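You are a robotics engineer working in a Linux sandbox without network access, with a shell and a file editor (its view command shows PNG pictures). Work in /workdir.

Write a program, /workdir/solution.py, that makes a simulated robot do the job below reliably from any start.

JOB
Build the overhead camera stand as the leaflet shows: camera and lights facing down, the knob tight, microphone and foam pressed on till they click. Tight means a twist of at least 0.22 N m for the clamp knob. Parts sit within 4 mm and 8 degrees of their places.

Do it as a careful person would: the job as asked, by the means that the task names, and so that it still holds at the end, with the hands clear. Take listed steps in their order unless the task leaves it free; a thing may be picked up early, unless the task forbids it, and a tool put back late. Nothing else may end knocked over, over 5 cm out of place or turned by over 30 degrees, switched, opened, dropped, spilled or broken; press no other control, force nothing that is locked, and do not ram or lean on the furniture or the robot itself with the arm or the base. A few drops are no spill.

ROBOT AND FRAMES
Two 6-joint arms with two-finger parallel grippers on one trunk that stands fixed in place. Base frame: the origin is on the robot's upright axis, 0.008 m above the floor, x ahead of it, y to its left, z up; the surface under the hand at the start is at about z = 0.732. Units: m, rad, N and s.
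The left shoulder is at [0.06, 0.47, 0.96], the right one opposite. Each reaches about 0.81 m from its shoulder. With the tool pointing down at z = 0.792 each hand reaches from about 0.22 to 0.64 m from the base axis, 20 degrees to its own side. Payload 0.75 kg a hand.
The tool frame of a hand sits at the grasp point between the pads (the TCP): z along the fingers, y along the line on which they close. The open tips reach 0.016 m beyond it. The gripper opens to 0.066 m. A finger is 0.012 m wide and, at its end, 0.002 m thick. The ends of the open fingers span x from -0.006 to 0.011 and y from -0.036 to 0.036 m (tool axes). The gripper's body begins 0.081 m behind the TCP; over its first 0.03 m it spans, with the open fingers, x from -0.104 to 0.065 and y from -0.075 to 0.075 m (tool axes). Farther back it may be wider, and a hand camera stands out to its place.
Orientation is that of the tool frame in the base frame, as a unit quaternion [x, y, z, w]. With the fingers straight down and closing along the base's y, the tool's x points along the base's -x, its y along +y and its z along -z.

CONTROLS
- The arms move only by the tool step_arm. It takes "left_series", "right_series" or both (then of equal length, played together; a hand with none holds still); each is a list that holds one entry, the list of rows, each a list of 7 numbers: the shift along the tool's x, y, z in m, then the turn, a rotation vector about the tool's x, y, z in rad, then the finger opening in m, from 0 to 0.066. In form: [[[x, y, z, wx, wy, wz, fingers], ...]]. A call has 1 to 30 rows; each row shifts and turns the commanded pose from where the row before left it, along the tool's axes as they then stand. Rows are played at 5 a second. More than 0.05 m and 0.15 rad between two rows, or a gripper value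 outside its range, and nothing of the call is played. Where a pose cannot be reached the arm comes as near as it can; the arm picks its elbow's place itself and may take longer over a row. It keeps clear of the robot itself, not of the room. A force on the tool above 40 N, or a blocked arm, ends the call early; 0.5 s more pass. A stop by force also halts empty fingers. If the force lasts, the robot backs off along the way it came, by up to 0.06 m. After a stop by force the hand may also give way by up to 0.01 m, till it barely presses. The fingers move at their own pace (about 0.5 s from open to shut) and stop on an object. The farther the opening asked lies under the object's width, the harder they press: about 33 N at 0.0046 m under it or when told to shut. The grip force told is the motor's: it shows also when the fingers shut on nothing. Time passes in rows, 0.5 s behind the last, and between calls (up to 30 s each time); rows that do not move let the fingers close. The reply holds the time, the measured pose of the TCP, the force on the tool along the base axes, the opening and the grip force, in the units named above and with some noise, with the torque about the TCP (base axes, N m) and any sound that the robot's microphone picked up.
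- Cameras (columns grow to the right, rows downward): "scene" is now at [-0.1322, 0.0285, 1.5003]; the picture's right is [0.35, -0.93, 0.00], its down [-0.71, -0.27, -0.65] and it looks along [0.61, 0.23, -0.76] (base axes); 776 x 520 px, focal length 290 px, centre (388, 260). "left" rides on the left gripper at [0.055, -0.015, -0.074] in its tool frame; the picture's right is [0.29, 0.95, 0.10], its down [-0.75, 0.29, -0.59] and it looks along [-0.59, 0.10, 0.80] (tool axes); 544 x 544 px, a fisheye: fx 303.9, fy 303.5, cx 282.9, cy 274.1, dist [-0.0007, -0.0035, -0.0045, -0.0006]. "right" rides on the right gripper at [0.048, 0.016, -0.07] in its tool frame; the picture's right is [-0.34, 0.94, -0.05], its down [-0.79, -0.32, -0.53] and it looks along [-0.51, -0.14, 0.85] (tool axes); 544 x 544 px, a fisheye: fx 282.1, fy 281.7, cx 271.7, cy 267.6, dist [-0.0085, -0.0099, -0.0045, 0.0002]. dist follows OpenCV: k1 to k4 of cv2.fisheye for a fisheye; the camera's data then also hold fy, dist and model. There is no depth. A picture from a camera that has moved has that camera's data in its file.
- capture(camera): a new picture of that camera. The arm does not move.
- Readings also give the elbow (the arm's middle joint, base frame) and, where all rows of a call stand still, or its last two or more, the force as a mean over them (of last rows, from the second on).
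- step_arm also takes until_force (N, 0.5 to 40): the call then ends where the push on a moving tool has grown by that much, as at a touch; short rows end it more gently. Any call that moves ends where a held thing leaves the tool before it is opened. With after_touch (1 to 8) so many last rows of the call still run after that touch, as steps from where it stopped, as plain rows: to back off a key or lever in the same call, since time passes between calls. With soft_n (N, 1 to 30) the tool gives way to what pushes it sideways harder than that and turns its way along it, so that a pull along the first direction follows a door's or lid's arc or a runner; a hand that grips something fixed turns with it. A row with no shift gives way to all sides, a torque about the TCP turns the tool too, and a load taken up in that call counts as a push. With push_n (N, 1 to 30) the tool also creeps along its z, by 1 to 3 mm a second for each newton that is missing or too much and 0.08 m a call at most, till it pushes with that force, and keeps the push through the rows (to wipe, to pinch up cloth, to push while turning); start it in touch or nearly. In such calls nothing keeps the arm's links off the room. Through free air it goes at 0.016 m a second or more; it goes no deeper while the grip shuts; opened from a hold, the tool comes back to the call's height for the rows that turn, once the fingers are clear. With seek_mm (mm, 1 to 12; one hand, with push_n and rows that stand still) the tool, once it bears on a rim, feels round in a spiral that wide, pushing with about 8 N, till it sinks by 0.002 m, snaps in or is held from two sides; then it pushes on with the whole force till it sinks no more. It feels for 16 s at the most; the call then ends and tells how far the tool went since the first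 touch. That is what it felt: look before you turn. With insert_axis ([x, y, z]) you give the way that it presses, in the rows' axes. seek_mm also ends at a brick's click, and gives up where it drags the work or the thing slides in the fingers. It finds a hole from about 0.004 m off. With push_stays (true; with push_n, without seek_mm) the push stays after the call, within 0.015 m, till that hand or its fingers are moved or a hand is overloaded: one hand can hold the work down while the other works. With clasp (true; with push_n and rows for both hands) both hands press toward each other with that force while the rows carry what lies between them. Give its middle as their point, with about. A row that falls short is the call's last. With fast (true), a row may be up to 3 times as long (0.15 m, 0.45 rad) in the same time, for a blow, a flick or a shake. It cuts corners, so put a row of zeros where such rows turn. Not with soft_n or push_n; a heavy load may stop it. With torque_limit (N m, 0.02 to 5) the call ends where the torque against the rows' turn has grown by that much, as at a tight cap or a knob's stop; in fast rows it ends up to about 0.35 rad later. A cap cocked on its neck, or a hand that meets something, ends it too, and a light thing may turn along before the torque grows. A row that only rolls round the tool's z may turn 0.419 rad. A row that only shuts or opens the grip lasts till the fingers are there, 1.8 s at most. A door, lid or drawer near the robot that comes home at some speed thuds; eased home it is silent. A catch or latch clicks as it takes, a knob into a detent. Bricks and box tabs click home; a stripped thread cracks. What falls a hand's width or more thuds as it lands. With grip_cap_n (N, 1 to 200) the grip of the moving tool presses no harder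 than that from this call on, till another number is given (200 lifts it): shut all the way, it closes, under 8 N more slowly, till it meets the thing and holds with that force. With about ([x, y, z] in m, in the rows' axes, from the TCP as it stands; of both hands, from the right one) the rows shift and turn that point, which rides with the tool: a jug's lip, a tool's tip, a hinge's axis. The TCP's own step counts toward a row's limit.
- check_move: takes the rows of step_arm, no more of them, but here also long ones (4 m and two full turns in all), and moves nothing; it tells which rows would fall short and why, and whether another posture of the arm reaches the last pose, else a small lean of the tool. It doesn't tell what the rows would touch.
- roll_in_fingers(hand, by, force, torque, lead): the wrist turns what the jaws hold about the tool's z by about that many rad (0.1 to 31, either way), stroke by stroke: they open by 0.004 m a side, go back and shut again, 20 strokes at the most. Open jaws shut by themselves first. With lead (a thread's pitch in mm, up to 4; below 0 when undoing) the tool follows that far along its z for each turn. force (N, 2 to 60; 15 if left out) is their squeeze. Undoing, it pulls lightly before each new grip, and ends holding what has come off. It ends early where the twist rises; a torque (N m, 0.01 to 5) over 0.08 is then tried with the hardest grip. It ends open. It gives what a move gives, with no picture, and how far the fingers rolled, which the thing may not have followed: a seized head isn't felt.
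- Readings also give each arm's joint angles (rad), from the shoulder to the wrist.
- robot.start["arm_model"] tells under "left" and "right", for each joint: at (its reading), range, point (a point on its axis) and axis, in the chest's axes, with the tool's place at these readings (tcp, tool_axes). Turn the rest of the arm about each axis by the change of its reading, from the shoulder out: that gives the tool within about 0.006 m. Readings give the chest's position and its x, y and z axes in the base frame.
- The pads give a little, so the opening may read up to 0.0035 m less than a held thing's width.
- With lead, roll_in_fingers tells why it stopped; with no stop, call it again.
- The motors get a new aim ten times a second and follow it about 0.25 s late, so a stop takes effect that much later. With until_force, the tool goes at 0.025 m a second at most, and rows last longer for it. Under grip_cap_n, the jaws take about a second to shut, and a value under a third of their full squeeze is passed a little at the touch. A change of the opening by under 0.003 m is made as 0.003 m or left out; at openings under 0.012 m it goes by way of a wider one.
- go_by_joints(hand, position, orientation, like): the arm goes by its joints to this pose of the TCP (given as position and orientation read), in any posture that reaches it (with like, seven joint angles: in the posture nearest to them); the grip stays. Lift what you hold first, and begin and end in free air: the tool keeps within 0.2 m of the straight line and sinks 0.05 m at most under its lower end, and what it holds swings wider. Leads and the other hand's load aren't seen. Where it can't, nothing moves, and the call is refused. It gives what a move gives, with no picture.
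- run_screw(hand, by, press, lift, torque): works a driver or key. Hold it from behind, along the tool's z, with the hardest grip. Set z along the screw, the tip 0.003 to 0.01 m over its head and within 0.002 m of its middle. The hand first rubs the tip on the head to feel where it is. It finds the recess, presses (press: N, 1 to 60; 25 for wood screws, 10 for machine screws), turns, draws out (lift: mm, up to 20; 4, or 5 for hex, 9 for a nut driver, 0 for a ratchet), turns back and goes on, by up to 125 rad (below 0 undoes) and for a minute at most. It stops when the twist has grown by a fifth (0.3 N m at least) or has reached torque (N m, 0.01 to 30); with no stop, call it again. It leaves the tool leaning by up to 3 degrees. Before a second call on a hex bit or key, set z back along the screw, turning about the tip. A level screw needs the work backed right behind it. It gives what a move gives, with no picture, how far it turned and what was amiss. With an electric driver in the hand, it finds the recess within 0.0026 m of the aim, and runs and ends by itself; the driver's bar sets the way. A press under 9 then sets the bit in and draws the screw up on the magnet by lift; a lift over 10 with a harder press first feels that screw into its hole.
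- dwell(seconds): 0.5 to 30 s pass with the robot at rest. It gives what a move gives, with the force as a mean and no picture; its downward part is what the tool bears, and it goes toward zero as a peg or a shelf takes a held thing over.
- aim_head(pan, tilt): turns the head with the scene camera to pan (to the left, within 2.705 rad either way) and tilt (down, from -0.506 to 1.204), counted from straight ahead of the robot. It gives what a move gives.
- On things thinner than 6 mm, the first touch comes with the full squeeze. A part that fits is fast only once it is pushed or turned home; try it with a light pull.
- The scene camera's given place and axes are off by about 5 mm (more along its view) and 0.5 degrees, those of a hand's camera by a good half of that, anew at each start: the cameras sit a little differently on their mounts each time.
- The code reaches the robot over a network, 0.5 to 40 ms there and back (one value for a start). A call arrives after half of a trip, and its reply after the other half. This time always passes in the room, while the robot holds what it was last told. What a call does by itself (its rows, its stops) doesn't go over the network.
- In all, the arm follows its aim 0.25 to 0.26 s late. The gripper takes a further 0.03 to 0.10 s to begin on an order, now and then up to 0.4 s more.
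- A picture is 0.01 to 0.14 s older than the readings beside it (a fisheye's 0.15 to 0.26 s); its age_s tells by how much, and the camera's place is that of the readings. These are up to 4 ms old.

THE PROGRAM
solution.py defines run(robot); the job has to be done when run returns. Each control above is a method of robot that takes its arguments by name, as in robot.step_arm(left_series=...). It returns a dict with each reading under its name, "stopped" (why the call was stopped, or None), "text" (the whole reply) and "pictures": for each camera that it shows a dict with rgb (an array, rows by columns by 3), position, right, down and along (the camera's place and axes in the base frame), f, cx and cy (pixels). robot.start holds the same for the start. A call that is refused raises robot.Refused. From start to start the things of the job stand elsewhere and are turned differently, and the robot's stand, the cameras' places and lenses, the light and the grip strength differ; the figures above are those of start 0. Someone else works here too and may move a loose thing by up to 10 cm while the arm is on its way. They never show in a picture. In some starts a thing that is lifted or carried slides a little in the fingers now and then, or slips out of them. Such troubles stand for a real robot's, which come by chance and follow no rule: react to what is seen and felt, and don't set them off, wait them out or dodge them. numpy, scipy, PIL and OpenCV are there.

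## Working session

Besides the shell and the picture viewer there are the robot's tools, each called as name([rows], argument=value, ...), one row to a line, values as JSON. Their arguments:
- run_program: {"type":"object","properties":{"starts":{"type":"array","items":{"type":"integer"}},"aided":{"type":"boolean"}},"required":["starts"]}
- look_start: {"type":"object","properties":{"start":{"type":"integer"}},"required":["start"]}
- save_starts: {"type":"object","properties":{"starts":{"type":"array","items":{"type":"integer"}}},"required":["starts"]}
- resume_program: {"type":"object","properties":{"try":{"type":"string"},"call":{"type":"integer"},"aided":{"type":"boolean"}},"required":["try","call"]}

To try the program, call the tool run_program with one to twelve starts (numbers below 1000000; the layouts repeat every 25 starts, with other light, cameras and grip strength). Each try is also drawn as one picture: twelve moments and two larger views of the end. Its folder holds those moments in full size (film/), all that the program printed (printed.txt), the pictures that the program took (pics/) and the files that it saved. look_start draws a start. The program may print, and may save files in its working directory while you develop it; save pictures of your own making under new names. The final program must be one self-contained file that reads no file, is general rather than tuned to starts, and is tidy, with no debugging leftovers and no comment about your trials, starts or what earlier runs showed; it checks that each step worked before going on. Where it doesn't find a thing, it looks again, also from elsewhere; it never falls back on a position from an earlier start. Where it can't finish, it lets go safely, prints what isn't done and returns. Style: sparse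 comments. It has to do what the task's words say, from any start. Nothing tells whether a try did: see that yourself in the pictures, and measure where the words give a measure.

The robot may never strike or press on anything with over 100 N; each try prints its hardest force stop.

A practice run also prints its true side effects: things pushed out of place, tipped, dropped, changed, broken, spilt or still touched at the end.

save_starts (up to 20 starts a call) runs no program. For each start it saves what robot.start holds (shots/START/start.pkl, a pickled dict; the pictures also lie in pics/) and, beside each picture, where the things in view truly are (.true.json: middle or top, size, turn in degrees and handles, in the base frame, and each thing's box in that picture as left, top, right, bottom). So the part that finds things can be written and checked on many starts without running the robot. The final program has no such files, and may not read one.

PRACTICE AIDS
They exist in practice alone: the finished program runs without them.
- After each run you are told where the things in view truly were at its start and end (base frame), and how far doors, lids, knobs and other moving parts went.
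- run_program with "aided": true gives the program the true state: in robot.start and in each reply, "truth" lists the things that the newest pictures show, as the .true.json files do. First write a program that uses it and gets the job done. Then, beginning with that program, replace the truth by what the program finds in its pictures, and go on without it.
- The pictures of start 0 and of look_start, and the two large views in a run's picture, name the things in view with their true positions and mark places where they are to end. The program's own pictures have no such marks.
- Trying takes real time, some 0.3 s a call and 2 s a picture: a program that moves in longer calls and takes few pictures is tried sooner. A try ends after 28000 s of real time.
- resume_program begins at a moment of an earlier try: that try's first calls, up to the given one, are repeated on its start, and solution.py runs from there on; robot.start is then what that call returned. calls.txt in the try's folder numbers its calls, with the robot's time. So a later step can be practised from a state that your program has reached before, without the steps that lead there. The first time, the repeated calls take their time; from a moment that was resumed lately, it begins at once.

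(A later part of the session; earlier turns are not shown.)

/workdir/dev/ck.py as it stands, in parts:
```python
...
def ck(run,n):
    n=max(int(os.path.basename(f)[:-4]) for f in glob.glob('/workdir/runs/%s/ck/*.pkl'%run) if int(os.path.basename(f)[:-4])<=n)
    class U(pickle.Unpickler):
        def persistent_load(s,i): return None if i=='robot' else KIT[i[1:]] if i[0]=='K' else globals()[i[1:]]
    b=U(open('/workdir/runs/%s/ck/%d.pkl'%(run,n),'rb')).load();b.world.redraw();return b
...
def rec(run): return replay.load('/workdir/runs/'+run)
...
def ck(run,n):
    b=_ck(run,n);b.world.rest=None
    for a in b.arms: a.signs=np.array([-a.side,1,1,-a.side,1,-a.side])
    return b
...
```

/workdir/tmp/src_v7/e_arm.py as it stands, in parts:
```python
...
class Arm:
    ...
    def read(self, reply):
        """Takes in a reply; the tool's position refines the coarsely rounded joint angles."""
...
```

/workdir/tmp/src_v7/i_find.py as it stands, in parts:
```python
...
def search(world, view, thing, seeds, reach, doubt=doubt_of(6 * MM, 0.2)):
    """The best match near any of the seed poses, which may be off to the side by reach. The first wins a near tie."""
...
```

```bash
cd /workdir && sed -n 1,300p src/j_build.py
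```

```text
# ---------------------------------------------------------------- handling parts

class Handler(Scout):
    """Plans the grasps for a part, picks it up, keeps an eye on it and puts it down."""

    def carrier(self, thing):
        return self.things[thing.kind.seat[0]]

    def seat(self, thing):
        return self.carrier(thing).pose @ pose(p=np.array(thing.kind.seat[1:]) * self.world.scale * MM)

    def misfit(self, thing):
        """How far a part is beside its seat, above it and turned against it."""
        seat, T = self.seat(thing), thing.pose
        D = inv(seat) @ T @ inv(thing.nearest(seat)) @ seat
        return norm(D[:2, 3]), D[2, 3], norm(rotvec(D[:3, :3])) if thing.kind.keyed else angle(D[:3, 2], Z)

    def engaged(self, thing):
        """How far the part has to rise to be clear of its seat."""
        aside, above, _ = self.misfit(thing)
        return max(0, thing.kind.heights[0] * self.world.scale - above) if aside < 0.015 and above > -0.01 else 0

    def goals(self, thing):
        rise, _, drop = thing.kind.heights * self.world.scale
        return [Place(thing, self.seat(thing) @ S, rise, drop) for S in spins(24)[:4 if thing.kind.sides == 6 else 1]]

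    def stops(self, thing, rests):
        """Free places on the base and the board where a part can be put down and gripped anew."""
        space, places = Space(self.world, self.arms[0], [thing], alone=True), []
        on_base = np.array([(x, y, 12) for x in (-60, 0, 60) for y in (-75, -120)]) * self.world.scale * MM
        on_board = [(x, y, 0) for x in np.arange(-0.3, 0.31, 0.02) for y in np.linspace(-0.115, 0.115, 11)]
        spots = np.vstack([apply(self.base.pose, on_base), apply(self.board.pose, on_board)])
        spots = spots[space.clearance(spots[:, None] + 0.025 * Z, 0) > 0.022]
        costs = (4 * norm(spots[:, :2] - [0.38, 0], axis=1) - 12 * space.clearance(spots[:, None] + 0.06 * Z, 0)
                 - 8 * space.clearance(spots[:, None] + 0.15 * Z, 0) + 1.5)
        corners = load_balls(thing, np.eye(4))[:, :3]
        for R in rests:
            count = 1 if abs(R[2, 2]) > 0.99 and not thing.kind.sides else 9
            for T in thing.around(np.zeros(3), spins(count)[:, :3, :3] @ R):
                T = moved(T, spots - apply(T, thing.shape.points)[:, 2].min() * Z)
                outline = apply(T, corners[::1 + len(corners) // 60])
                outline[..., 2] = spots[:, 2:] + 0.012
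                open_costs = np.where(space.clearance(outline, 0) > 0.0105, costs, np.inf)
                for _ in range(4 if count > 1 else 16):
                    i = open_costs.argmin()
                    if np.isfinite(open_costs[i]):
                        places.append(Place(thing, T[i], cost=costs[i]))
                    open_costs[norm(spots - spots[i], axis=1) < (0.12 if count > 1 else 0.055)] = np.inf
        return places

    def plan(self, thing):
        """The stances that bring a part from where it is to its seat, if there are any."""
        def uprightness(R):
            return (R @ thing.twins[:, :3, :3])[:, 2, 2].max()

        rests, stops = sorted(thing.rests, key=lambda R: -round(uprightness(R), 1)), []
        rests = rests[:1] + [R for R in rests[1:] if uprightness(R) > -0.5 and uprightness(thing.pose[:3, :3]) < 0.8]
        for rough, enough in ((False, 14), (False, 30), (True, np.inf)):
            planner = Planner(self.world, thing, self.goals(thing), stops, self.engaged(thing), rough)
            if planner.solve() < enough:
                break
            stops = stops or self.stops(thing, rests)
        log("plan", thing.name, [(s.arm.name, s.T[:3, 3], "lean %.0f" % (angle((s.T @ s.grasp.T)[:3, 2], -Z) / DEG), "w %.0f" % (s.grasp.width / MM), round(float(s.cost), 1)) for s in planner.stances])
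        return planner.stances

    def examine(self, thing):
        """Makes sure from close by how a loose part lies, and looks for it again if it is gone."""
        distance = 0.14 + 0.7 * thing.shape.radius
        for count, (elevation, side) in enumerate(((65, 0.7), (45, -0.7), (75, -0.7), (50, 0.7))):
            if not self.find([thing]):
                break
            view = self.look(thing.middle, distance, elevation=elevation * DEG)
            self.scan(view, thing)
            if self.recognise(view, thing, thing.middle, 0.025, [thing.pose], 0.47):
                bearing = heading(thing.middle - view.pose[:3, 3]) + side
                view = self.look(thing.middle, distance, elevation=(110 - elevation) * DEG, bearing=bearing)
                self.scan(view, thing)
                if self.track(view, thing) is not False and (count == 3 or not self.disputed(view, thing)):
                    return True
            self.world.forget(thing)
            self.scan(view)
        return False

    def approach(self, stance, T):
        self.park(self.other(stance.arm))
        self.go(stance.arm, stance.arm.joints(T, stance.q), spread=False)

    def grip(self, thing, stance):
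        world, arm, grasp = self.world, stance.arm, stance.grasp

        def aim(back):
            return thing.pose @ thing.twins[stance.twin] @ grasp.T @ pose(p=-back * Z)

        thing.tried.append(grasp.T)
        thing.clicked = False
        arm.set_fingers(stance.opening)
        self.approach(stance, aim(2.2 * stance.hover))
        seen = []
        for back in (stance.hover, 0):
            world.loosen(thing, doubt_of(1.5 * MM, 0.015))
            seen.append(self.track(world.capture(arm), thing))
            if seen[-1] is False and not any(seen):
                raise Trouble(f"the {thing.name} isn't where it was")
            arm.glide(aim(back))
        if arm.force[2] > 9:
            raise Trouble(f"the fingers met something at the {thing.name}")
        arm.settle(aim(0), PINCH, 0.7 * MM, MM, 0.015, 4)
        log_arm(arm, "at part", arm.error(aim(0), PINCH) * 1000)
        arm.set_fingers(0)
        log_arm(arm, "closed", grasp.width * 1000)
        if not (0.3 if thing.kind.soft or not grasp.firm else 0.78) * grasp.width < arm.width < grasp.width + 3 * MM:
            raise Trouble(f"the fingers didn't close well on the {thing.name}")
        thing.trail.append(np.r_[thing.middle[:2], world.table_height + 0.02])
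        world.put(thing, thing.pose, doubt_of(1.5 * MM, 0.03), arm)
        arm.grasp = grasp

    def lift(self, thing, height):
        arm, engaged = thing.parent, self.engaged(thing)
        arm.glide(moved(arm.pose, (engaged + height) * (self.seat(thing)[:3, 2] if engaged else Z)), free=not engaged)
        self.check_hold(thing)

    def check_hold(self, thing):
        """Sights a part in the fingers, where it may have slid or turned, and returns the view."""
        world, arm = self.world, thing.parent
        if arm.width < 2 * MM:
            raise Trouble(f"the {thing.name} slipped out")
        view = world.capture(arm)
        world.loosen(thing, doubt_of(0.6 * MM, 0.015), apply(inv(thing.local), PINCH))
        swings = np.r_[0, np.linspace(-1.6, 1.6, 16)]
        self.track(view, thing, [turned(thing.pose, rot(a * arm.pose[:3, 1]), arm.pinch) for a in swings])
        closing = thing.local[1, :3]
        square = unit(closing.round() if thing.kind.keyed else closing * [1, 1, 0])
        if arm.grasp.firm and angle(square, closing) < 0.2:
            information = np.pad(np.eye(3) - np.outer(closing, closing), (3, 0)) / 0.02 ** 2
            world.pin(thing, np.r_[0, 0, 0, np.cross(square, closing)], information)
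        return view

    def lower(self, thing, aim, goal, stride, force=5):
        """Lowers a held part step by step to the goal, or till it bears on something, and returns its height."""
        arm, wanted = thing.parent, np.inf
        while (height := -arm.error(aim(0), thing.local[:3, 3])[2]) > goal and not thing.clicked:
            if height > wanted and (arm.force[2] > force or height - wanted > (1.5 + force) * MM):
                break
            wanted = wanted - 2.5 * MM if height > wanted + 3 * MM else min(wanted - 2 * MM, max(height - stride, goal - MM))
            arm.glide(aim(wanted), 0.03, free=False)
            log_arm(arm, "h %.1f" % (wanted / MM), arm.error(aim(wanted), thing.local[:3, 3]) * 1000)
        return height

    def release(self, thing, stance, T, parent=None):
        arm = stance.arm
        arm.relax()
        self.world.put(thing, T, doubt_of(1.5 * MM, 0.025), parent)
        arm.set_fingers(stance.opening)
        arm.glide(arm.pose @ pose(p=-2.2 * stance.hover * Z))

    def set_down(self, thing, stance):
        def aim(height):
            return moved(stance.T, height * Z) @ inv(thing.local)

        self.approach(stance, aim(stance.hover))
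        self.scan(self.check_hold(thing))
        self.keep_to(stance, aim(stance.hover))
        self.lower(thing, aim, -1.5 * MM, 8 * MM, 3.5)
        self.release(thing, stance, thing.pose)

    def keep_to(self, stance, T):
        """Goes to an aim that was corrected by sight, unless it has changed too much for the plan to hold."""
        error = stance.arm.error(T, PINCH)
        if norm(error[:3]) > 0.03 or norm(error[3:]) > 0.15:
            raise Trouble(f"the {stance.arm.held.name} or its place has shifted")
        stance.arm.glide(T)

    def put_aside(self, thing):
        """Puts a held part down wherever it can be done."""
        thing.parent.grasp.firm = True
        for rests in (thing.rests, [(DOWN @ thing.local)[:3, :3]]):
            planner = Planner(self.world, thing, self.stops(thing, rests))
            if planner.solve() < np.inf:
                return self.set_down(thing, planner.stances[0])
        raise Trouble(f"there is no room to put the {thing.name} down")

    def recover(self):
        """Brings the hands into free air after a mishap, and finds out what they still hold."""
        for arm in self.arms:
            thing, arm.intent = arm.held, []
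            with contextlib.suppress(Trouble):
                arm.resync()
                if thing:
                    aside, above, _ = self.misfit(thing)
                    rise, mouth, _ = thing.kind.heights
                    if aside < 0.015 and -0.01 < above < (mouth - 4 * MM if arm.width > 2 * MM else rise + 0.02):
                        self.world.put(thing, thing.pose, doubt_of(2 * MM, 0.03), self.carrier(thing))
                    elif arm.width <= 2 * MM:
                        self.world.forget(thing)
                if not arm.held and not arm.opening:
                    arm.set_fingers(arm.width + 0.01)
                cramped = Space(self.world, arm).around_arm(arm.q) < 8 * MM
                if arm.held:
                    self.lift(thing, 0.012 * cramped)
                elif cramped:
                    arm.glide(arm.pose @ pose(p=-0.025 * Z))


# ---------------------------------------------------------------- building

LOOSE = ["battery", "weight", "camera", "first light", "second light"]
STEPS = [["post"], ["yoke"], ["spacer"], ["boom"], ["washer"], ["knob"], LOOSE, ["microphone"], ["foam"]]
PROBES = np.vstack([np.zeros((3, 3)), 0.7 * spins(6)[[0, 2, 4, 1, 3, 5], :3, 0], 1.4 * spins(12)[1::2, :3, 0]]) * MM
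THREAD = 1.25 * MM / (2 * np.pi)
TIGHT = 0.4


class Insertion:
    """Sights a held part over its seat with both hands' cameras, feels it in, lets go and checks it."""

    def __init__(self, builder, thing, stance):
        self.builder, self.world, self.thing, self.stance, self.arm = builder, builder.world, thing, stance, stance.arm
        self.rise, self.mouth, self.drop = thing.kind.heights * self.world.scale
        self.spin, self.aside, self.cameras = inv(builder.seat(thing)) @ stance.place.T, np.zeros(3), [self.arm]
        self.world.put(thing, thing.pose @ inv(thing.twins[stance.twin]), doubt_of(MM, 0.02), self.arm)

    def aim(self, height):
        return self.builder.seat(self.thing) @ pose(p=self.aside + height * Z) @ self.spin @ inv(self.thing.local)

    def lower(self, goal, stride, force):
        return self.builder.lower(self.thing, self.aim, goal, stride, force)

    def watch(self):
        """Brings the other hand's camera to see the seat from a new side."""
        arm, other, last = self.arm, self.builder.other(self.arm), self.cameras[-1]
        point = apply(self.builder.seat(self.thing), self.mouth * Z)
        arm.intent = [arm.joints(T, arm.q) for T in (self.aim(self.rise / 2), self.aim(0), self.aim(0) @ pose(p=-0.045 * Z))]
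        with contextlib.suppress(Trouble):
            self.builder.position(other, point, 0.13, elevation=25 * DEG, across=unit(point - last.eye(last.q)[:3, 3]))
            self.cameras = [arm, other]
        arm.intent = []

    def sight(self, needed=True):
        builder, thing = self.builder, self.thing
        builder.unsettle()
        seen = builder.sight_stand(builder.check_hold(thing))
        for view in map(self.world.capture, self.cameras[1:]):
            seen += builder.sight_stand(view)
            builder.track(view, thing)
        if True not in seen and (needed or False in seen):
            builder.find_stand()
            raise Trouble("the stand isn't where it was")

    def sunk_below(self, height):
        self.builder.sight_stand(self.builder.check_hold(self.thing))
        aside, above, askew = self.builder.misfit(self.thing)
        log("   entered %.1f %.1f %.1f" % (aside / MM, above / MM, askew / DEG))
        return above < height and aside < 3 * MM and askew < 5 * DEG

    def enter(self, level):
        """Probes round the aim till the part sinks past a level at which it may catch."""
        thing, arm, rim = self.thing, self.arm, level
        stiff = thing.kind.clicks or thing is self.builder.knob
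        for count, self.aside in enumerate(PROBES):
            self.builder.keep_to(self.stance, self.aim(rim + 4 * MM))
            if count % 3 == 2:
                self.watch()
            self.sight()
            self.builder.keep_to(self.stance, self.aim(rim + 2.5 * MM))
            arm.settle(self.aim(rim + 2 * MM), thing.local[:3, 3], (0.35 if level == self.mouth else 1) * MM, 1.5 * MM, 0.01)
            log_arm(arm, "over %.1f" % (rim / MM), self.aside * 1000, arm.error(self.aim(rim + 2 * MM), thing.local[:3, 3]) * 1000)
            height = self.lower(rim - 2.7 * MM, 4 * MM, 8 if stiff else 5)
            if thing.clicked or height < rim - 1.9 * MM and self.sunk_below(rim - 1.7 * MM):
                if level > self.mouth:
                    return
                self.lower(self.drop + 2 * MM, 12 * MM, 7)
                self.lower(self.drop - 0.7 * MM, 3 * MM, 3.5)
                if stiff or self.sunk_below(max(0.6 * level, level - 0.01)):
                    return
            rim = np.clip(height, rim, level + 1.5 * MM)
            arm.glide(moved(arm.pose, 6 * MM * Z), free=False)
        raise Trouble(f"the {thing.name} doesn't go in")

    def carry_out(self):
        builder, thing, stance = self.builder, self.thing, self.stance
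        builder.approach(stance, self.aim(self.rise + stance.hover))
        self.sight(needed=False)
        for height in (stance.hover, 8 * MM):
            builder.keep_to(stance, self.aim(self.rise + height))
        self.watch()
        for level in sorted({self.rise, self.mouth}, reverse=True):
            self.enter(level)
        if thing.kind.clicks:
            builder.press(thing)
        rest = builder.misfit(thing)[1] if thing is builder.knob else 0
        builder.release(thing, stance, builder.seat(thing) @ self.spin @ pose(p=rest * Z), builder.carrier(thing))
        builder.inspect(thing, self.cameras)


class Builder(Handler):
    def __init__(self, robot):
        super().__init__(robot)
        self.knob, self.done = self.things["knob"], []
```

```bash
cd /workdir && sed -n 300,540p src/j_build.py; cat dev/main.py dev/dbg.py mk.sh
```

```text
        self.knob, self.done = self.things["knob"], []

    def stand(self):
        return [thing for thing in self.world.things if thing.known and thing.rides_on(self.base)]

    def unsettle(self):
        """Allows for what a touch may have done to the stand."""
        self.world.loosen(self.base, doubt_of([MM, MM, 0], [0, 0, 0.008]))
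        for thing in self.stand()[1:]:
            self.world.loosen(thing, doubt_of(0.15 * MM, [0.003, 0.003, 0.012]), np.zeros(3))
            change = gap(thing.pose, thing.nearest(self.seat(thing)))
            if thing.name in self.done and norm(change[:3]) < 3 * MM:
                self.world.pin(thing, change, doubt_of(1 / (0.6 * MM), 0))

    def sight_stand(self, view, leave_out=None):
        return [self.track(view, thing) for thing in self.stand() if thing is not leave_out]

    def find_stand(self):
        for distance in (0.26, 0.36):
            view = self.look(self.base.middle, distance, elevation=45 * DEG)
            if self.recognise(view, self.base, self.base.middle, 0.11, [self.base.pose], 0.5):
                return

    def seated(self, thing):
        aside, above, askew = self.misfit(thing)
        log("  misfit", thing.name, "%.1f %.1f %.1f" % (aside / MM, above / MM, askew / DEG))
        return aside < 3 * MM and -4 * MM < above < (11.5 if thing is self.knob else 2.4) * MM and askew < 6 * DEG

    def placed(self, thing):
        return thing in self.stand() and self.seated(thing)

    def inspect(self, thing, cameras=()):
        """Looks at a part from two sides, and tells whether it sits in its place."""
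        def views():
            yield from map(self.world.capture, cameras)
            for arm, elevation in zip(self.arms * 2, (35, 35, 65, 65)):
                with contextlib.suppress(Trouble):
                    yield self.look(thing.middle, 0.14 + 0.5 * thing.shape.radius, [arm], elevation=elevation * DEG)

        heights, seen = np.arange(0, thing.kind.heights[0] + 0.01, 0.012), []
        for view in views():
            self.unsettle()
            self.sight_stand(view, thing)
            seen.append(self.track(view, thing, [thing.pose, *moved(self.seat(thing), heights[:, None] * Z)]))
            if seen.count(True) > 1 and self.seated(thing):
                return True
        if True not in seen and (False in seen or thing.name not in self.done):
            self.world.forget(thing)
        return self.placed(thing)

    def locate(self, thing):
        """Looks for a part on the table, and then at its seat."""
        if self.examine(thing):
            return
        self.world.put(thing, self.seat(thing), doubt_of(2 * MM, 0.03), self.carrier(thing))
        self.inspect(thing)

    def press(self, thing):
        """Presses a held part home, harder and harder till it clicks."""
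        arm = thing.parent
        for force in range(6, 40, 4):
            if not thing.clicked and arm.force[2] < 31:
                arm.push(thing.middle, -force * self.seat(thing)[:3, 2])
                log_arm(arm, "press %d" % force, np.array(self.misfit(thing)) * 1000)
                aside, above, _ = self.misfit(thing)
                if not thing.clicked and (aside > 6 * MM or above < -3 * MM):
                    raise Trouble(f"the {thing.name} gives way without a click")

    def advance(self, thing):
        """Takes a part one move nearer to its seat."""
        if thing.parent not in self.arms:
            stances, unpressed = self.plan(thing), self.placed(thing)
            if not stances:
                raise Trouble("no grasp brings it to its place")
            self.grip(thing, stances[0])
            if unpressed:
                self.press(thing)
                self.release(thing, stances[0], thing.pose, self.carrier(thing))
                return self.inspect(thing)
            self.lift(thing, stances[0].hover)
            log("   in hand vs plan", gap(inv(thing.twins[stances[0].twin] @ stances[0].grasp.T), thing.local) * 1000)
        stances = self.plan(thing)
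        if not stances:
            self.put_aside(thing)
        elif len(stances) > 1:
            self.set_down(thing, stances[0])
        else:
            Insertion(self, thing, stances[0]).carry_out()

    def mount(self, thing):
        """Brings a part to its seat, and starts over from wherever a mishap leaves it."""
        reason, patience, retries = "it didn't stay in its place", 14, 0
        while not (self.placed(thing) and thing.clicked >= thing.kind.clicks):
            if patience <= 0:
                raise Trouble(f"the {thing.name} isn't mounted: {reason}")
            patience -= 1
            log_checkpoint(self, thing.name)
            retries = retries + 1 if thing.parent in self.arms else 0
            try:
                if retries == 2:
                    self.put_aside(thing)
                if not (thing.known and thing.parent):
                    self.locate(thing)
                if thing.known:
                    self.advance(thing)
                else:
                    reason, patience = "it can't be found", patience - 6
            except Trouble as trouble:
                reason = str(trouble)
                log("TROUBLE", reason)
                thing.tried += 2 * thing.tried[-1:]
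                self.recover()
                if thing in self.stand():
                    self.inspect(thing)

    def plan_strokes(self):
        """The arm, grasp and headings with which the knob turns the farthest in one go."""
        best, centre = (0, None), pose(p=self.knob.pose[:3, 3])
        for arm, lean in itertools.product(self.arms, np.arange(-60, 61, 10) * DEG):
            grasp = pose(p=14 * MM * self.world.scale * Z) @ turn(1, lean) @ DOWN @ pose(p=-PINCH)
            yaws = np.arange(6.3, -6.3, -0.1)
            tools = centre @ turn(2, yaws) @ grasp
            q = arm.postures(moved(tools, 0.012 * Z))[:, 0]
            good = (strain(q) < 4) & (Space(self.world, arm, [self.knob], alone=True).around_hand(tools, WIDEST) > 3 * MM)
            good[1:] &= abs(np.diff(q, axis=0)).max(1) < 0.25
            for run in np.split(np.arange(len(yaws)), np.flatnonzero(~good)):
                if len(run) > 5 and (worth := len(run) / (1 + 0.4 * strain(q[run[1:]]).mean() + abs(lean))) > best[0]:
                    best = worth, (arm, grasp, yaws[run[1:]], q[run[1:]])
        if not best[0]:
            raise Trouble("no hand can turn the knob")
        log("strokes", best[1][0].name, angle(best[1][1][:3, 2], -Z) / DEG, len(best[1][2]))
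        return best[1]

    def stroke(self, arm, grasp, yaws, twists):
        """Grips the knob, turns it through the headings and tells whether it has come tight."""
        world, knob, post = self.world, self.knob, self.carrier(self.knob)

        def aim(yaw, height=0.0):
            return pose(swing(Z, post.pose[:3, 2]), knob.pose[:3, 3] + height * Z) @ turn(2, yaw) @ grasp

        view = world.capture(arm)
        self.unsettle()
        self.sight_stand(view, knob)
        if not self.track(view, knob, knob.pose @ spins(24)[:4]) or not self.seated(knob):
            raise Trouble("the knob isn't where it was")
        arm.glide(aim(yaws[0]))
        arm.settle(aim(yaws[0]), PINCH, 0.7 * MM, 1.5 * MM, 0.015, 3)
        arm.set_fingers(0)
        log_arm(arm, "knob", arm.error(aim(yaws[0]), PINCH) * 1000)
        if not 0.024 < arm.width < 0.037:
            raise Trouble("the fingers didn't close well on the knob")
        at, rises = 0, [0]
        while at < len(yaws) - 1 and not (tight := rises[-1] > TIGHT or min(rises[-5:]) > 0.7 * TIGHT):
            at = min(at + (1 if rises[-1] > 0.15 else 4), len(yaws) - 1)
            arm.glide(aim(yaws[at], (yaws[at] - yaws[0]) * THREAD - 2 * MM), 0.06, free=False)
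            twists.append((arm.torque + np.cross(arm.pose[:3, 3] - knob.middle, arm.force))[2])
            rises.append(twists[-1] - np.median(twists))
        log("   twists", np.median(twists), (np.array(rises) * 100).astype(int).tolist(), "F", arm.force * 1.0)
        arm.relax()
        arm.set_fingers(WIDEST)
        swept = yaws[at] - yaws[0]
        world.put(knob, knob.pose @ moved(turn(2, swept), swept * THREAD * Z), doubt_of(0.6 * MM, [0.01, 0.01, 0.1]), post)
        arm.glide(aim(yaws[at], 0.012))
        if not tight:
            arm.travel(arm.postures(aim(yaws[at::-1], 0.012))[::-1][::5][::-1, 0])
        return tight

    def tighten(self):
        reason, twists = "it keeps turning", [0.07] * 5
        for _ in range(4):
            log_checkpoint(self, "tighten")
            try:
                arm, grasp, yaws, q = self.plan_strokes()
                self.park(self.other(arm))
                arm.set_fingers(WIDEST)
                self.go(arm, q[0])
                for _ in range(int(62 / np.ptp(yaws)) + 1):
                    if self.stroke(arm, grasp, yaws, twists):
                        if self.inspect(self.knob, [arm]) and self.misfit(self.knob)[1] < 3 * MM:
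                            return
                        raise Trouble("it sticks before it is down")
            except Trouble as trouble:
                reason = str(trouble)
                log("TROUBLE", reason)
                self.recover()
                if not (self.knob.known and self.inspect(self.knob)):
                    self.mount(self.knob)
        raise Trouble(f"the knob isn't tight: {reason}")

    def review(self):
        """Looks over the parts that merely lie in their seats, and marks those as undone that have left them."""
        self.park(*self.arms)
        for arm in self.arms:
            with contextlib.suppress(Trouble):
                self.position(arm, self.things["yoke"].middle, 0.22, elevation=35 * DEG)
        for thing in map(self.things.get, LOOSE):
            self.inspect(thing, self.arms)
            if not thing.known or (np.abs(self.misfit(thing)) > [5 * MM, 4 * MM, 8 * DEG]).any():
                self.done.remove(thing.name)

    def build(self):
        """Takes the leaflet's steps in their order."""
        sought = self.parts
        for steps in (STEPS[:-2], STEPS):
            for _ in range(3):
                pending = [self.things[name] for step in steps for name in step if name not in self.done]
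                for thing in pending:
                    self.find(sought)
                    sought = [part for part in sought if part.known]
                    self.mount(thing)
                    if thing is self.knob:
                        self.tighten()
                    self.done.append(thing.name)
                if pending:
                    self.review()
            if len(self.done) < sum(map(len, steps)):
                raise Trouble("parts keep leaving their seats")

    def withdraw(self):
        for arm in self.arms * 2:
            try:
                if arm.held:
                    self.put_aside(arm.held)
                self.park(arm)
            except Trouble:
                self.recover()


def run(robot):
    builder = Builder(robot)
    try:
        builder.prepare()
        builder.build()
    except Trouble as trouble:
        print(f"Stopped: {trouble}.")
    builder.withdraw()
    left = [name for step in STEPS for name in step if name not in builder.done]
    print("Not done: " + ", ".join(left) + "." if left else "The stand is built.")
_run = run
def run(robot):
    r = Recorder(robot)
    if robot.start['time_s'] > 1:
        import json
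        b = restore(json.load(open('/workdir/tmp/resume.json'))['ck'], r)
        b.prepare = lambda: None
        class Again:
            def __new__(c, robot): globals()['Builder'] = type(b); return b
        _ck = log_checkpoint
        def prepare(): del b.prepare
        b.prepare = prepare; globals()['Builder'] = Again
    _run(r); log('===== END t %.0f cpu %.0f' % (_clock[1], time.process_time()))


# ---- development only
import pickle, time, os, sys
cv2.setNumThreads(1)
np.set_printoptions(suppress=True, linewidth=200, precision=3)
_n = [0]; _lf = []; _clock = [0, 0]
def _draw(v, items, size=400, crop=True):
    im = (255 * (v.image[..., ::-1].clip(0, 255) / 255.) ** .7).astype('u1')
    al = np.vstack(list(items) + [np.zeros((0, 2))])
    if crop and len(al): c = (al.min(0) + al.max(0)) / 2; r = (al.max(0) - al.min(0)).max() / 2 + 35
    else: c = np.array(im.shape[1::-1]) / 2; r = c.max()
    z = size / 2 / r
    im = cv2.warpAffine(im, np.array([[z, 0, size / 2 - z * c[0]], [0, z, size / 2 - z * c[1]]]), (size, size), flags=cv2.INTER_CUBIC)
    for u in (al - c) * z + size / 2: cv2.circle(im, (int(u[0] * 16), int(u[1] * 16)), 8, (0, 255, 0), -1, cv2.LINE_AA, 4)
    return im
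def _save(v, items, tag, **k):
    os.makedirs('dbg', exist_ok=True); _n[0] += 1
    im = _draw(v, items, **k); cv2.putText(im, '%d %s' % (_n[0], tag), (4, 16), 0, .55, (0, 255, 255), 1, cv2.LINE_AA)
    cv2.imwrite('dbg/%04d.jpg' % _n[0], im); return _n[0]
def _f(x):
    if isinstance(x, np.ndarray): return '[' + ' '.join(('%.3f' if abs(x).max() < 1.3 and len(x) < 4 else '%.1f') % y for y in x.ravel()) + ']'
    if isinstance(x, (list, tuple)): return '(' + ' '.join(map(_f, x)) + ')'
    return '%.4g' % x if isinstance(x, (float, np.floating)) else str(x)
def log(*a):
    if not _lf: _lf.append(open('log.txt', 'w'))
    print(_clock[0], *map(_f, a), file=_lf[0], flush=True)
def log_match(w, v, th, m, tag, good):
    if m.count < 6: return
    n = _save(v, [v.edges(th.shape, m.M)[1]], '%s %s %.2f' % (v.camera.name[0], th.name, m.score))
    log('    see', n, v.camera.name[0], th.name, tag, 'ok' if good else 'BAD', '%.2f n%d s%.0f' % (m.score, m.count, m.surprise),
        gap(inv(v.pose) @ th.pose @ pose(p=th.shape.middle), m.M @ pose(p=th.shape.middle)) * 1000 if th.known else '')
def log_view(v, things, tag):
    v.blockers = []; log('    view', _save(v, [v.edges(t.shape, inv(v.pose) @ t.pose)[1] for t in things], tag, size=700), tag)
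def log_arm(a, tag, *rest):
    log('  ', a.name[0], tag, *rest, 'F', a.force * 1.0, 'w %.1f' % (a.width * 1000), a.reply.get('heard', ''))
class Recorder:
    def __init__(s, robot):
        s._r = robot; s.start = robot.start; s.Refused = robot.Refused; s._f = open('rec.pkl', 'wb'); s._put('start', {}, robot.start)
    def _put(s, name, k, r):
        if isinstance(r, dict): r = dict(r, pictures={c: {a: b for a, b in p.items() if a != 'rgb'} for c, p in r.get('pictures', {}).items()})
        pickle.dump((name, k, r), s._f); s._f.flush()
    def __getattr__(s, name):
        def call(**k):
            _clock[0] += 1
            if _clock[0] > 2700: log('CAP'); raise SystemError('call cap')
            try: r = getattr(s._r, name)(**k)
            except s.Refused as e: s._put(name, k, str(e)); log('REFUSED', name, e); raise
            s._put(name, k, r); _clock[1] = r.get('time_s', _clock[1])
            if r.get('heard') or r.get('stopped'): log('EVENT', r.get('heard'), r.get('stopped'))
            for a in ('left', 'right'):
                if norm(r.get(a + '_wrist_force', 0)) > 18: log('FORCE', a, r[a + '_wrist_force'])
            return r
        return call
class _P(pickle.Pickler):
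    def persistent_id(s, o):
        if isinstance(o, Recorder): return 'robot'
        if isinstance(o, Kind): return 'K' + [n for n in KIT if KIT[n] is o][0]
        if isinstance(o, type) and globals().get(o.__name__) is o and o.__module__ == Kind.__module__: return 'C' + o.__name__
def log_checkpoint(b, tag):
    os.makedirs('ck', exist_ok=True); _P(open('ck/%d.pkl' % _clock[0], 'wb')).dump(b)
    log('=====', tag, 't %.0f cpu %.0f' % (_clock[1], time.process_time()))
def restore(path, robot):
    class U(pickle.Unpickler):
        def persistent_load(s, i): return robot if i == 'robot' else KIT[i[1:]] if i[0] == 'K' else globals()[i[1:]]
    b = U(open(path, 'rb')).load(); b.world.redraw(); b.world.rest = None
    for a in b.arms: a.signs = np.array([-a.side, 1, 1, -a.side, 1, -a.side])
    for t in b.parts: t.__dict__.pop('rests', None)
    _clock[0] = int(os.path.basename(path)[:-4]); return b
#!/bin/bash
cd /workdir; cat src/[a-z]_*.py dev/dbg.py "$@" > solution.py; python3 -m py_compile solution.py
```

```bash
cd /workdir && python3 dev/sum.py '032*'; cat dev/lg.sh; cat dev/an46.py; cat dev/an47.py; cat dev/p25.sh
```

```text
100: post@71x1 yoke@128x2 spac@195x2 boom@262x2 wash@335x1 knob@394x1 tigh@456x6[tw41] batt@620[644 SLIP] @648x1 weig@711x1 came@772x1 firs@833x1 seco@887x2 micr@979[998 met] @1001x1[1053 snap] foam@1059x1[1107 snap] END@1138 t 1659 cpu 180
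101: post@75 @109x1 yoke@172x2 spac@246x2 boom@308 @345x2 wash@407x2 knob@477x1 tigh@536x18[tw40] batt@875x2[945 shifted] @950 @965x1 weig@1032x1 came@1090 @1149x1 firs@1208x1 seco@1271x4 micr@1427x1[1478 snap]F23 foam@1484x1[1533 snap] END@1563 t 2357 cpu 348
105: post@81 @118x1 yoke@184x2 spac@251x2 boom@322 @362x2 wash@427x1 knob@490x1 tigh@551x28[tw45] batt@973x9 weig@1169x1 came@1223x1 firs@1283x1 seco@1338x1 micr@1443x1[1499 snap] foam@1505x1[1556 snap] END@1600 t 2252 cpu 217
106: post@69[91 SLIP] @95 @142x1 yoke@217 @251x2 spac@332x2 boom@401 @440 @479x2 wash@554x1 knob@618x1 tigh@682x34[tw55] batt@1197 @1236[1278 nostand] @1283 @1298[1339 nostand] @1344 @1358x1 weig@1409x1 came@1466x1 firs@1526 @1562x1 seco@1622x1 micr@1743 @1779x1[1835 the microphone gives way wit] @1852[1869 the microphone gives way wit]F18 @1884[1903 the microphone gives way wit] @1918[1934 thud;1935 thud, thud;1938 the microphone gives way wit] @1953[1970 snap]F21 foam@1984x1[2034 snap] firs@2284 @2617[2637 nograsp] @2639[2647 nograsp] @2649 t 4358 cpu 781
108: post@125x1 yoke@187x2 spac@261x2 boom@331 @370x2 wash@434x1 knob@495x1 tigh@560x8[tw40] batt@780x1 weig@837x2 came@908x1 firs@971x1 seco@1033 @1071x1 micr@1176x1[1235 snap]F24 foam@1241x1[1298 snap] END@1348 t 2126 cpu 334
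109: post@83 @119x1 yoke@184x2 spac@257x2 boom@329 @367x2 wash@437x1 knob@490x1 tigh@544x23[tw41] batt@900x1 weig@953 @990x1 came@1048x1 firs@1104 @1145[1177 SLIP] @1181 @1428 END@1610 t 2541 cpu 443
110: post@75 @111x1 yoke@177 @213x2 spac@282x2 boom@353x2 wash@414x1 knob@472x2 tigh@565x6[tw44] batt@735x1 weig@794x2 came@873x1 firs@926x1 seco@990x1 micr@1079x1[1126 snap]F22 foam@1132[1162 SLIP] @1166 @1211x1[1260 snap] END@1294 t 1933 cpu 248
113: post@105x1 yoke@172 @210x2 spac@278x2[336 shifted] @341x4 boom@434x2 wash@499x1 knob@558x1 tigh@616x17[tw47] batt@929x1 weig@992x2 came@1061x1 firs@1120x1 seco@1178[1191 the arm was blocked; the com] @1194[1205 the arm was blocked; the com] @1208x1 micr@1290x1[1347 snap] foam@1353x1[1406 snap] END@1442 t 2032 cpu 225
119: post@59x2 yoke@138 @177x3 spac@315x2 boom@384 @423x2 wash@498x1 knob@556x1 tigh@616x22[tw45] batt@956x2[1028 shifted] @1057x3 weig@1135x1 came@1204x1 firs@1265x3[1365 the left arm can't reach the] @1367 @1384[1410 SLIP+thud] @1414 @1593 END@1927 t 2994 cpu 452
120: post@65[90 badclose] @94[122 SLIP+thud] @126 @461 @509x1 yoke@588 @628x2 spac@703x2 boom@781x2 wash@860x1 knob@921x3 tigh@1012x30[tw57] batt@1460x1 weig@1520 @1559x1 came@1629x1 firs@1693 @1730x1 seco@1794x1 micr@1874x1[1922 snap]F19 foam@1928[1945 gone] @1947x1[1992 snap] END@2022 t 3277 cpu 522
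121: post@69x5 yoke@191x2 spac@266x2 boom@332x2 wash@395x3 knob@489x1 tigh@545x7[tw41] batt@744x2 weig@819[831 noway] @833x1 came@890 @929x1 firs@988x1 seco@1051[1073 SLIP+thud;1074 thud] @1077 @1256 END@1432 t 2264 cpu 366
122: post@61[78 gone] @80 @120x1 yoke@192x2 spac@262x2 boom@333 @373x2 wash@443x1 knob@505x1 tigh@566x8[tw46] batt@784 @820x1 weig@895x1 came@950[966 gone] @968x1 firs@1027x1 seco@1086x1 micr@1179x1[1238 snap]F19 foam@1244x1[1302 snap] END@1347 t 2107 cpu 286
#!/bin/bash
# lg.sh run from to [grep]
awk -v a=$2 -v b=$3 '$1>=a && $1<=b' /workdir/runs/$1/log.txt | grep -E "${4:-.}" | sed 's/  */ /g' | cut -c1-${W:-170}
exec(open('/workdir/dev/ck.py').read())
for r in sorted(glob.glob('/workdir/runs/03[12]*')+glob.glob('/workdir/runs/02[01]*')):
    run=os.path.basename(r);R=rec(run)
    for n,(name,k,x) in enumerate(R):
        if isinstance(x,dict) and 'left the tool' in str(x.get('stopped')):
            h='left' if 'left_series' in k else 'right'
            g=next(i for i in range(n,0,-1) if isinstance(R[i][2],dict) and R[i][2].get(h+'_width',0)>0 and R[i][0]=='step_arm' and R[i][1].get(h+'_series',[[[0]]])[0][-1][-1]>0)+1
            prev=next(R[i][2] for i in range(n-1,0,-1) if isinstance(R[i][2],dict) and h+'_width' in R[i][2])
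            thing=[l.split('=====')[1].split(' t ')[0] for l in open(r+'/log.txt') if '=====' in l and int(l.split()[0])<=n][-1]
            print(run,n,thing,h,'grip at',R[g][2][h+'_position'],'lost at',x[h+'_position'],'w %.4f -> %.4f -> %.4f'%(R[g][2][h+'_width'],prev[h+'_width'],x[h+'_width']),x.get('heard'),'rows',len(k[h+'_series'][0]),x['stopped'][11:18])
exec(open('/workdir/dev/ck.py').read())
run,c,name=sys.argv[1],int(sys.argv[2]),sys.argv[3]
b=ck(run,c);t=b.things[name];w=b.world;t.tried=[]
if t.parent in b.arms: w.put(t,t.pose,LEVEL)
def who(T,op,lim=.006):
    balls=hand_balls(op);c=apply(T,balls[:,:3]);out=[]
    for n,sol in [(x.name,x.solids) for x in w.things if x.known and x is not t]+[('room',ROOM),('table',[slab((-2,2),(-2,2),(0,w.table_height))])]:
        d=-depth_in(sol,c)-balls[:,3]
        if d.min()<lim: out.append('%s %.1f %s'%(n,d.min()*1000,(balls[d.argmin()]*1000).round().astype(int).tolist()))
    return out
if __name__=='__main__':
  place=b.goals(t)[0];G=[g for g in grasps_of(t,w.scale,True) if g.firm];rows=[]
  for a in b.arms:
    sp=Space(w,a,[t],alone=True);C=place.rate(a,G,w.table_height)
    for i,g in enumerate(G):
        for k in range(len(t.twins)):
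            if np.isfinite(C[i,k]).any():
                T=place.poses[k]@g.T;cr=place.crowding(sp,g,[k])[0]
                if np.isfinite(cr) and g.fits(t): rows.append((C[i,k].min()+cr,a,g,T,C[i,k].min(),cr))
  rows.sort(key=lambda r:r[0])
  for tot,a,g,T,c,cr in rows[:int(sys.argv[4])]:
    print('%.1f=%.1f+%.1f'%(tot,c,cr),a.name,'w%.0f rank%.1f lean %.0f dir %.0f camup %.1f'%(g.width*1e3,g.cost,angle(T[:3,2],-Z)/DEG,heading(T[:3,2])/DEG,T[2,0]),a.postures(T)[0],who(T,g.openings[-1]),'UP',who(moved(T,.014*Z),g.openings[-1]),'BACK',who(T@pose(p=-.02*Z),g.openings[-1]))
cd /workdir;(python3 dev/plan25.py "range(0,25,2)" "$@" > tmp/p0.txt 2>&1 &  python3 dev/plan25.py "range(1,25,2)" "$@" > tmp/p1.txt 2>&1; wait); sort -n tmp/p0.txt tmp/p1.txt
```

```bash
cd /workdir && W=200 dev/lg.sh 032_start113 1150 1230 | grep -v " see " | head -80
```

```text
1164 l over 9.4 [0.000 0.000 0.000] [-0.1 -0.2 1.0 -3.0 2.4 -1.0] F [3.4 -5.1 0.8] w 36.5 
1165 l h 6.4 [1.0 -0.4 -1.2 -2.5 -3.3 -0.8] F [2.0 -4.5 1.7] w 36.5 
1166 l h 4.4 [0.4 -0.4 1.1 -1.2 -1.8 0.4] F [0.8 -1.3 1.8] w 36.5 
1168 entered 0.5 2.6 0.2
1169 l h 1.0 [0.0 0.3 -1.2 4.2 -1.7 1.9] F [-0.3 2.9 0.6] w 36.5 
1170 l h -1.0 [0.4 1.4 -0.3 6.2 2.6 0.8] F [1.4 -3.0 4.3] w 36.5 
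1172 entered 1.3 -0.8 0.1
1178 misfit first light 2.1 -0.9 5.0
1178 misfit first light 2.1 -0.9 5.0
1178 ===== second light t 1653 cpu 174
1185 board [0.456 0.001 0.738] -95.5
1189 board [0.457 -0.000 0.738] -95.76
1189 plan second light ((left [0.411 0.423 0.749] lean 43 w 40 1.8) (left [0.370 0.064 0.896] lean 52 w 40 2.8))
1191 EVENT None stopped in row 28 (left hand): the arm was blocked; the commanded pose is now the measured one
1192 TROUBLE the left arm stopped: stopped in row 28 (left hand): the arm was blocked; the commanded pose is now the measured one
1194 ===== second light t 1686 cpu 178
1199 board [0.456 0.001 0.737] -95.54
1203 board [0.456 0.000 0.737] -95.47
1203 plan second light ((left [0.411 0.422 0.749] lean 42 w 40 1.9) (left [0.370 0.064 0.896] lean 52 w 40 2.8))
1205 EVENT None stopped in row 28 (left hand): the arm was blocked; the commanded pose is now the measured one
1206 TROUBLE the left arm stopped: stopped in row 28 (left hand): the arm was blocked; the commanded pose is now the measured one
1208 ===== second light t 1709 cpu 180
1213 board [0.456 0.001 0.738] -95.37
1217 board [0.456 0.001 0.738] -95.45
1217 plan second light ((left [0.411 0.422 0.749] lean 20 w 40 0.4) (left [0.370 0.064 0.896] lean 75 w 40 6.2))
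1229 l at part [-0.0 0.1 0.2 -0.2 2.9 1.0] F [-0.100 0.500 -0.200] w 53.5 
1230 l closed 39.66 F [-1.200 -0.100 -0.600] w 37.3 
```

```bash
cd /workdir && cat dev/ck.py; cat > dev/an48.py <<'E'
exec(open('/workdir/dev/ck.py').read())
run=sys.argv[1];R=rec(run)
for n in map(int,sys.argv[2:]):
    name,k,x=R[n]
    print(n,name,{a:(len(b[0]) if 'series' in a else b) for a,b in k.items()})
    print(x['text'][:900] if isinstance(x,dict) else x)
E
python3 dev/an48.py 032_start113 1190 1191 1192 1204 1205
```

```text
exec(open('/workdir/dev/data.py').read())
sys.path.insert(0,'/workdir/dev');import replay
def ck(run,n):
    n=max(int(os.path.basename(f)[:-4]) for f in glob.glob('/workdir/runs/%s/ck/*.pkl'%run) if int(os.path.basename(f)[:-4])<=n)
    class U(pickle.Unpickler):
        def persistent_load(s,i): return None if i=='robot' else KIT[i[1:]] if i[0]=='K' else globals()[i[1:]]
    b=U(open('/workdir/runs/%s/ck/%d.pkl'%(run,n),'rb')).load();b.world.redraw();return b
@functools.lru_cache(4)
def rec(run): return replay.load('/workdir/runs/'+run)
def pic(b,run,n):
    R=rec(run);n=next(i for i in range(n,len(R)) if R[i][0]=='capture');c=R[n][1]['camera'];k=sum(isinstance(r,dict) and c in r['pictures'] for _,_,r in R[:n])
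    f=sorted(glob.glob('/workdir/runs/%s/pics/*_%s.png'%(run,c)),key=lambda f:int(os.path.basename(f).split('_')[0]))[k];p=dict(R[n][2]['pictures'][c],rgb=cv2.imread(f)[...,::-1].copy())
    for a in b.arms:
        a.read(next(r for _,_,r in R[n::-1] if isinstance(r,dict) and a.name+'_joint angles' in r))
    class F:
        def capture(camera): return {'pictures':{c:p}}
        def dwell(seconds): return b.arms[0].reply
    b.world.robot=F;v=b.world.capture(b.world.head if c=='scene' else b.arms[c=='right']);v.rgb=p['rgb'];return v
def overlay(b,v,things,size=500):
    im=cv2.resize((255*(v.rgb/255.)**.75).astype('u1'),None,fx=2,fy=2,interpolation=cv2.INTER_CUBIC)
    for t in things:
        if t.known:
            for u in v.edges(t.shape,b.world.expect(v,t)[0])[1]: cv2.circle(im,(int(u[0]*32+8),int(u[1]*32+8)),20,(0,255,0),-1,cv2.LINE_AA,4)
    return im
_ck=ck
def ck(run,n):
    b=_ck(run,n);b.world.rest=None
    for a in b.arms: a.signs=np.array([-a.side,1,1,-a.side,1,-a.side])
    return b
def mview(o):
    class C: q=None;white=o['white']
    rgb=cv2.imread(o['meta']['file'])[...,::-1].copy();v=View(dict(o['meta'],rgb=rgb),C);v.rgb=rgb;v.blockers=np.split(o['blockers'].astype(float),np.cumsum(o['sizes'])[:-1]);return v
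def crop(v,uvs,size=370,pad=14):
    al=uvs[0];c=(al.min(0)+al.max(0))/2;r=np.ptp(al,axis=0).max()/2+pad;z=size/2/r
    im=cv2.warpAffine((255*(v.rgb/255.)**.7).astype('u1'),np.array([[z,0,size/2-z*c[0]],[0,z,size/2-z*c[1]]]),(size,size),flags=cv2.INTER_CUBIC)
    for uv,col in zip(uvs,((255,0,255),(0,255,255))):
        for u in (uv-c)*z+size/2: cv2.circle(im,(int(u[0]*16),int(u[1]*16)),12,col,-1,cv2.LINE_AA,4)
    return im
def shape_of(name,scale,draw=None):
    m=Shape(scale,KIT[name].pitch);(draw or KIT[name].draw)(m);return m.finish()
def dumps(): return [dict(o,run=os.path.basename(f)[2:-4]) for f in sorted(glob.glob('/workdir/tmp/m_*.pkl')) for o in pickle.load(open(f,'rb'))]
1190 step_arm {'left_series': 2, 'grip_cap_n': 200}
time_s: 1677.3
left_position: [0.3982, 0.3887, 0.8035]
left_orientation: [-0.096, 0.943, 0.309, 0.079]
left_wrist_force: [-1.1, 0.9, 1.0]
left_mean force: [-0.5, 0.4, -0.45]
left_ft_torque: [-0.04, 0.07, -0.01]
left_width: 0.0535
left_grip_force: 0.1
left_joint angles: [0.56, 0.482, 0.0, 1.99, -0.681, 1.075, 1.218]
left_elbow: [0.2229, 0.368, 1.1979]
right_position: [0.3234, -0.4431, 1.1129]
right_orientation: [-0.052, 0.991, 0.006, 0.121]
right_wrist_force: [0.4, 0.0, 0.7]
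right_mean force: [0.27, -0.3, 0.01]
right_ft_torque: [0.01, 0.02, 0.02]
right_width: 0.0659
right_grip_force: 0.1
right_joint angles: [0.101, -0.457, 0.0, 1.855, 0.0, 1.501, -0.003]
right_elbow: [-0.018, -0.478, 1.2558]
left joints allow a turn about the tool's z of: [4.189, -1.745]
chest position: [-0.0001, -0.0001, 0.96]
chest axes: [[1.0, 0.0, 0.0], [0.0, 1.0, 0.0], [0.0, 0.0, 1.0]]
head pan, tilt: [-0.002, 0.902]
1191 step_arm {'left_series': 30}
time_s: 1683.5
left_position: [0.4075, 0.4652, 0.8154]
left_orientation: [0.696, 0.647, -0.265, 0.164]
left_wrist_force: [2.0, 1.0, -2.5]
left_ft_torque: [-0.02, -0.03, -0.05]
left_width: 0.0535
left_grip_force: 0.1
left_joint angles: [-0.281, 0.482, 0.0, 1.92, 0.579, 1.171, -2.276]
left_elbow: [0.244, 0.5231, 1.1981]
right_position: [0.3234, -0.4431, 1.1129]
right_orientation: [-0.052, 0.991, 0.006, 0.121]
right_wrist_force: [0.0, -0.2, 1.2]
right_ft_torque: [0.04, 0.05, -0.01]
right_width: 0.0659
right_grip_force: 0.0
right_joint angles: [0.101, -0.457, 0.0, 1.855, 0.0, 1.501, -0.003]
right_elbow: [-0.018, -0.478, 1.2558]
left joints allow a turn about the tool's z of: [0.698, -5.236]
the left forearm leant on something, up to 13 N
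chest position: [-0.0001, -0.0001, 0.96]
chest axes: [[1.0, 0.0, 0.0], [0.0, 1.0, 0.0], [0.0, 0.0, 1.0]]
head pan, tilt: [-0.002, 0.902]
stops so far: 1
sto
1192 go_by_joints {'hand': 'left', 'position': [0.4133955959131526, 0.4668068412390402, 0.8225580129480738], 'like': [-0.28062953268456614, 0.46365396231460493, 0.0, 1.9122994184032693, 0.5811361155930677, 1.168888916370555, -2.275679623905039], 'orientation': [0.7004156370531198, 0.645727747721563, -0.25175773022686637, 0.1705041244806885]}
time_s: 1684.3
left_position: [0.4076, 0.4656, 0.8154]
left_orientation: [0.697, 0.646, -0.263, 0.164]
left_wrist_force: [-1.0, 0.3, -0.2]
left_ft_torque: [-0.13, 0.0, 0.01]
left_width: 0.0535
left_grip_force: 0.1
left_joint angles: [-0.281, 0.482, 0.0, 1.92, 0.578, 1.169, -2.276]
left_elbow: [0.244, 0.5231, 1.1981]
right_position: [0.3234, -0.4431, 1.1129]
right_orientation: [-0.052, 0.991, 0.006, 0.121]
right_wrist_force: [0.6, 0.1, 1.0]
right_ft_torque: [0.01, 0.01, 0.06]
right_width: 0.0659
right_grip_force: 0.2
right_joint angles: [0.101, -0.457, 0.0, 1.855, 0.0, 1.501, -0.003]
right_elbow: [-0.018, -0.478, 1.2558]
chest position: [-0.0001, -0.0001, 0.96]
chest axes: [[1.0, 0.0, 0.0], [0.0, 1.0, 0.0], [0.0, 0.0, 1.0]]
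head pan, tilt: [-0.002, 0.902]
stops so far: 1
1204 step_arm {'left_series': 2, 'grip_cap_n': 200}
time_s: 1701.1
left_position: [0.3856, 0.3983, 0.8085]
left_orientation: [0.593, 0.713, 0.373, 0.032]
left_wrist_force: [-0.6, 0.3, -0.6]
left_mean force: [-0.49, 0.46, -0.08]
left_ft_torque: [-0.03, 0.01, -0.02]
left_width: 0.0535
left_grip_force: 0.0
left_joint angles: [0.642, 0.339, 0.0, 2.358, -1.255, 0.81, 0.33]
left_elbow: [0.1849, 0.3771, 1.2231]
right_position: [0.3229, -0.4431, 1.1128]
right_orientation: [-0.052, 0.991, 0.006, 0.12]
right_wrist_force: [0.8, 0.2, -0.2]
right_mean force: [0.45, 0.15, -0.23]
right_ft_torque: [-0.02, -0.04, 0.01]
right_width: 0.0659
right_grip_force: 0.1
right_joint angles: [0.101, -0.457, 0.0, 1.855, 0.0, 1.503, -0.003]
right_elbow: [-0.018, -0.478, 1.2558]
left joints allow a turn about the tool's z of: [3.316, -2.618]
chest position: [-0.0001, -0.0001, 0.96]
chest axes: [[1.0, 0.0, 0.0], [0.0, 1.0, 0.0], [0.0, 0.0, 1.0]]
head pan, tilt: [-0.002, 
1205 step_arm {'left_series': 29}
time_s: 1707.1
left_position: [0.4266, 0.4483, 0.8266]
left_orientation: [-0.553, 0.755, -0.242, -0.257]
left_wrist_force: [0.7, 0.1, -1.8]
left_ft_torque: [0.07, 0.0, 0.04]
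left_width: 0.0535
left_grip_force: 0.0
left_joint angles: [-0.271, 0.508, 0.0, 1.871, 0.686, 1.222, 0.599]
left_elbow: [0.2511, 0.523, 1.1928]
right_position: [0.323, -0.4431, 1.1128]
right_orientation: [-0.052, 0.991, 0.006, 0.12]
right_wrist_force: [0.9, -1.3, 0.2]
right_ft_torque: [0.01, 0.07, 0.03]
right_width: 0.0659
right_grip_force: 0.0
right_joint angles: [0.101, -0.457, 0.0, 1.855, 0.0, 1.503, -0.003]
right_elbow: [-0.018, -0.478, 1.2558]
left joints allow a turn about the tool's z of: [3.665, -2.443]
the left forearm leant on something, up to 23 N
chest position: [-0.0001, -0.0001, 0.96]
chest axes: [[1.0, 0.0001, 0.0], [-0.0001, 1.0, 0.0], [0.0, 0.0, 1.0]]
head pan, tilt: [-0.002, 0.902]
stops so far: 2
s
```

```bash
cd /workdir && ls runs/032_start113 runs/032_start113/film; cat runs/032_start113/printed.txt | tail -5; cat > dev/an49.py <<'E'
exec(open('/workdir/dev/ck.py').read())
import re
for r in sorted(glob.glob('/workdir/runs/'+sys.argv[1])):
    run=os.path.basename(r)
    try:R=rec(run)
    except Exception as e: continue
    for n,(name,k,x) in enumerate(R):
        if isinstance(x,dict):
            for l in x.get('text','').split('\n'):
                if re.search('leant|touch|bump|struck|ramm|brush',l): print(run,n,name,l[:150],x.get('left_joint angles'),x.get('left_position'),x.get('right_position'))
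E
python3 dev/an49.py '0[123]*'
```

```text
runs/032_start113:
calls.txt
ck
dbg
film
film.png
log.txt
pics
printed.txt
rec.pkl
solution.py

runs/032_start113/film:
00_0s.png
01_42s.png
02_88s.png
03_187s.png
04_298s.png
05_464s.png
06_644s.png
07_799s.png
08_984s.png
09_1349s.png
10_1659s.png
11_2032s.png
The stand is built.
021_start63 985 step_arm the left forearm leant on something, up to 16 N [-0.276, 0.579, 0.0, 1.878, 0.689, 1.175, 0.579] [0.421, 0.4507, 0.7967] [0.3249, -0.444, 1.114]
021_start63 986 go_by_joints the left forearm leant on something, up to 17 N [-0.272, 0.579, 0.0, 1.878, 0.693, 1.171, 0.583] [0.4221, 0.4494, 0.7961] [0.3249, -0.444, 1.114]
021_start63 996 step_arm the left forearm leant on something, up to 12 N [-0.295, 0.62, 0.0, 1.941, 0.742, 1.089, 0.578] [0.4093, 0.451, 0.7702] [0.3249, -0.444, 1.114]
021_start63 998 step_arm the left forearm leant on something, up to 12 N [-0.171, 0.585, 0.0, 1.782, 0.744, 1.225, 0.183] [0.4502, 0.408, 0.8178] [0.3249, -0.444, 1.114]
029_start60 25 step_arm the left forearm leant on something, up to 12 N [0.037, 0.574, 0.0, 2.1, 1.346, 0.988, -2.573] [0.4186, 0.2943, 0.797] [0.442, -0.1087, 0.8889]
032_start113 1191 step_arm the left forearm leant on something, up to 13 N [-0.281, 0.482, 0.0, 1.92, 0.579, 1.171, -2.276] [0.4075, 0.4652, 0.8154] [0.3234, -0.4431, 1.1129]
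032_start113 1205 step_arm the left forearm leant on something, up to 23 N [-0.271, 0.508, 0.0, 1.871, 0.686, 1.222, 0.599] [0.4266, 0.4483, 0.8266] [0.323, -0.4431, 1.1128]
```

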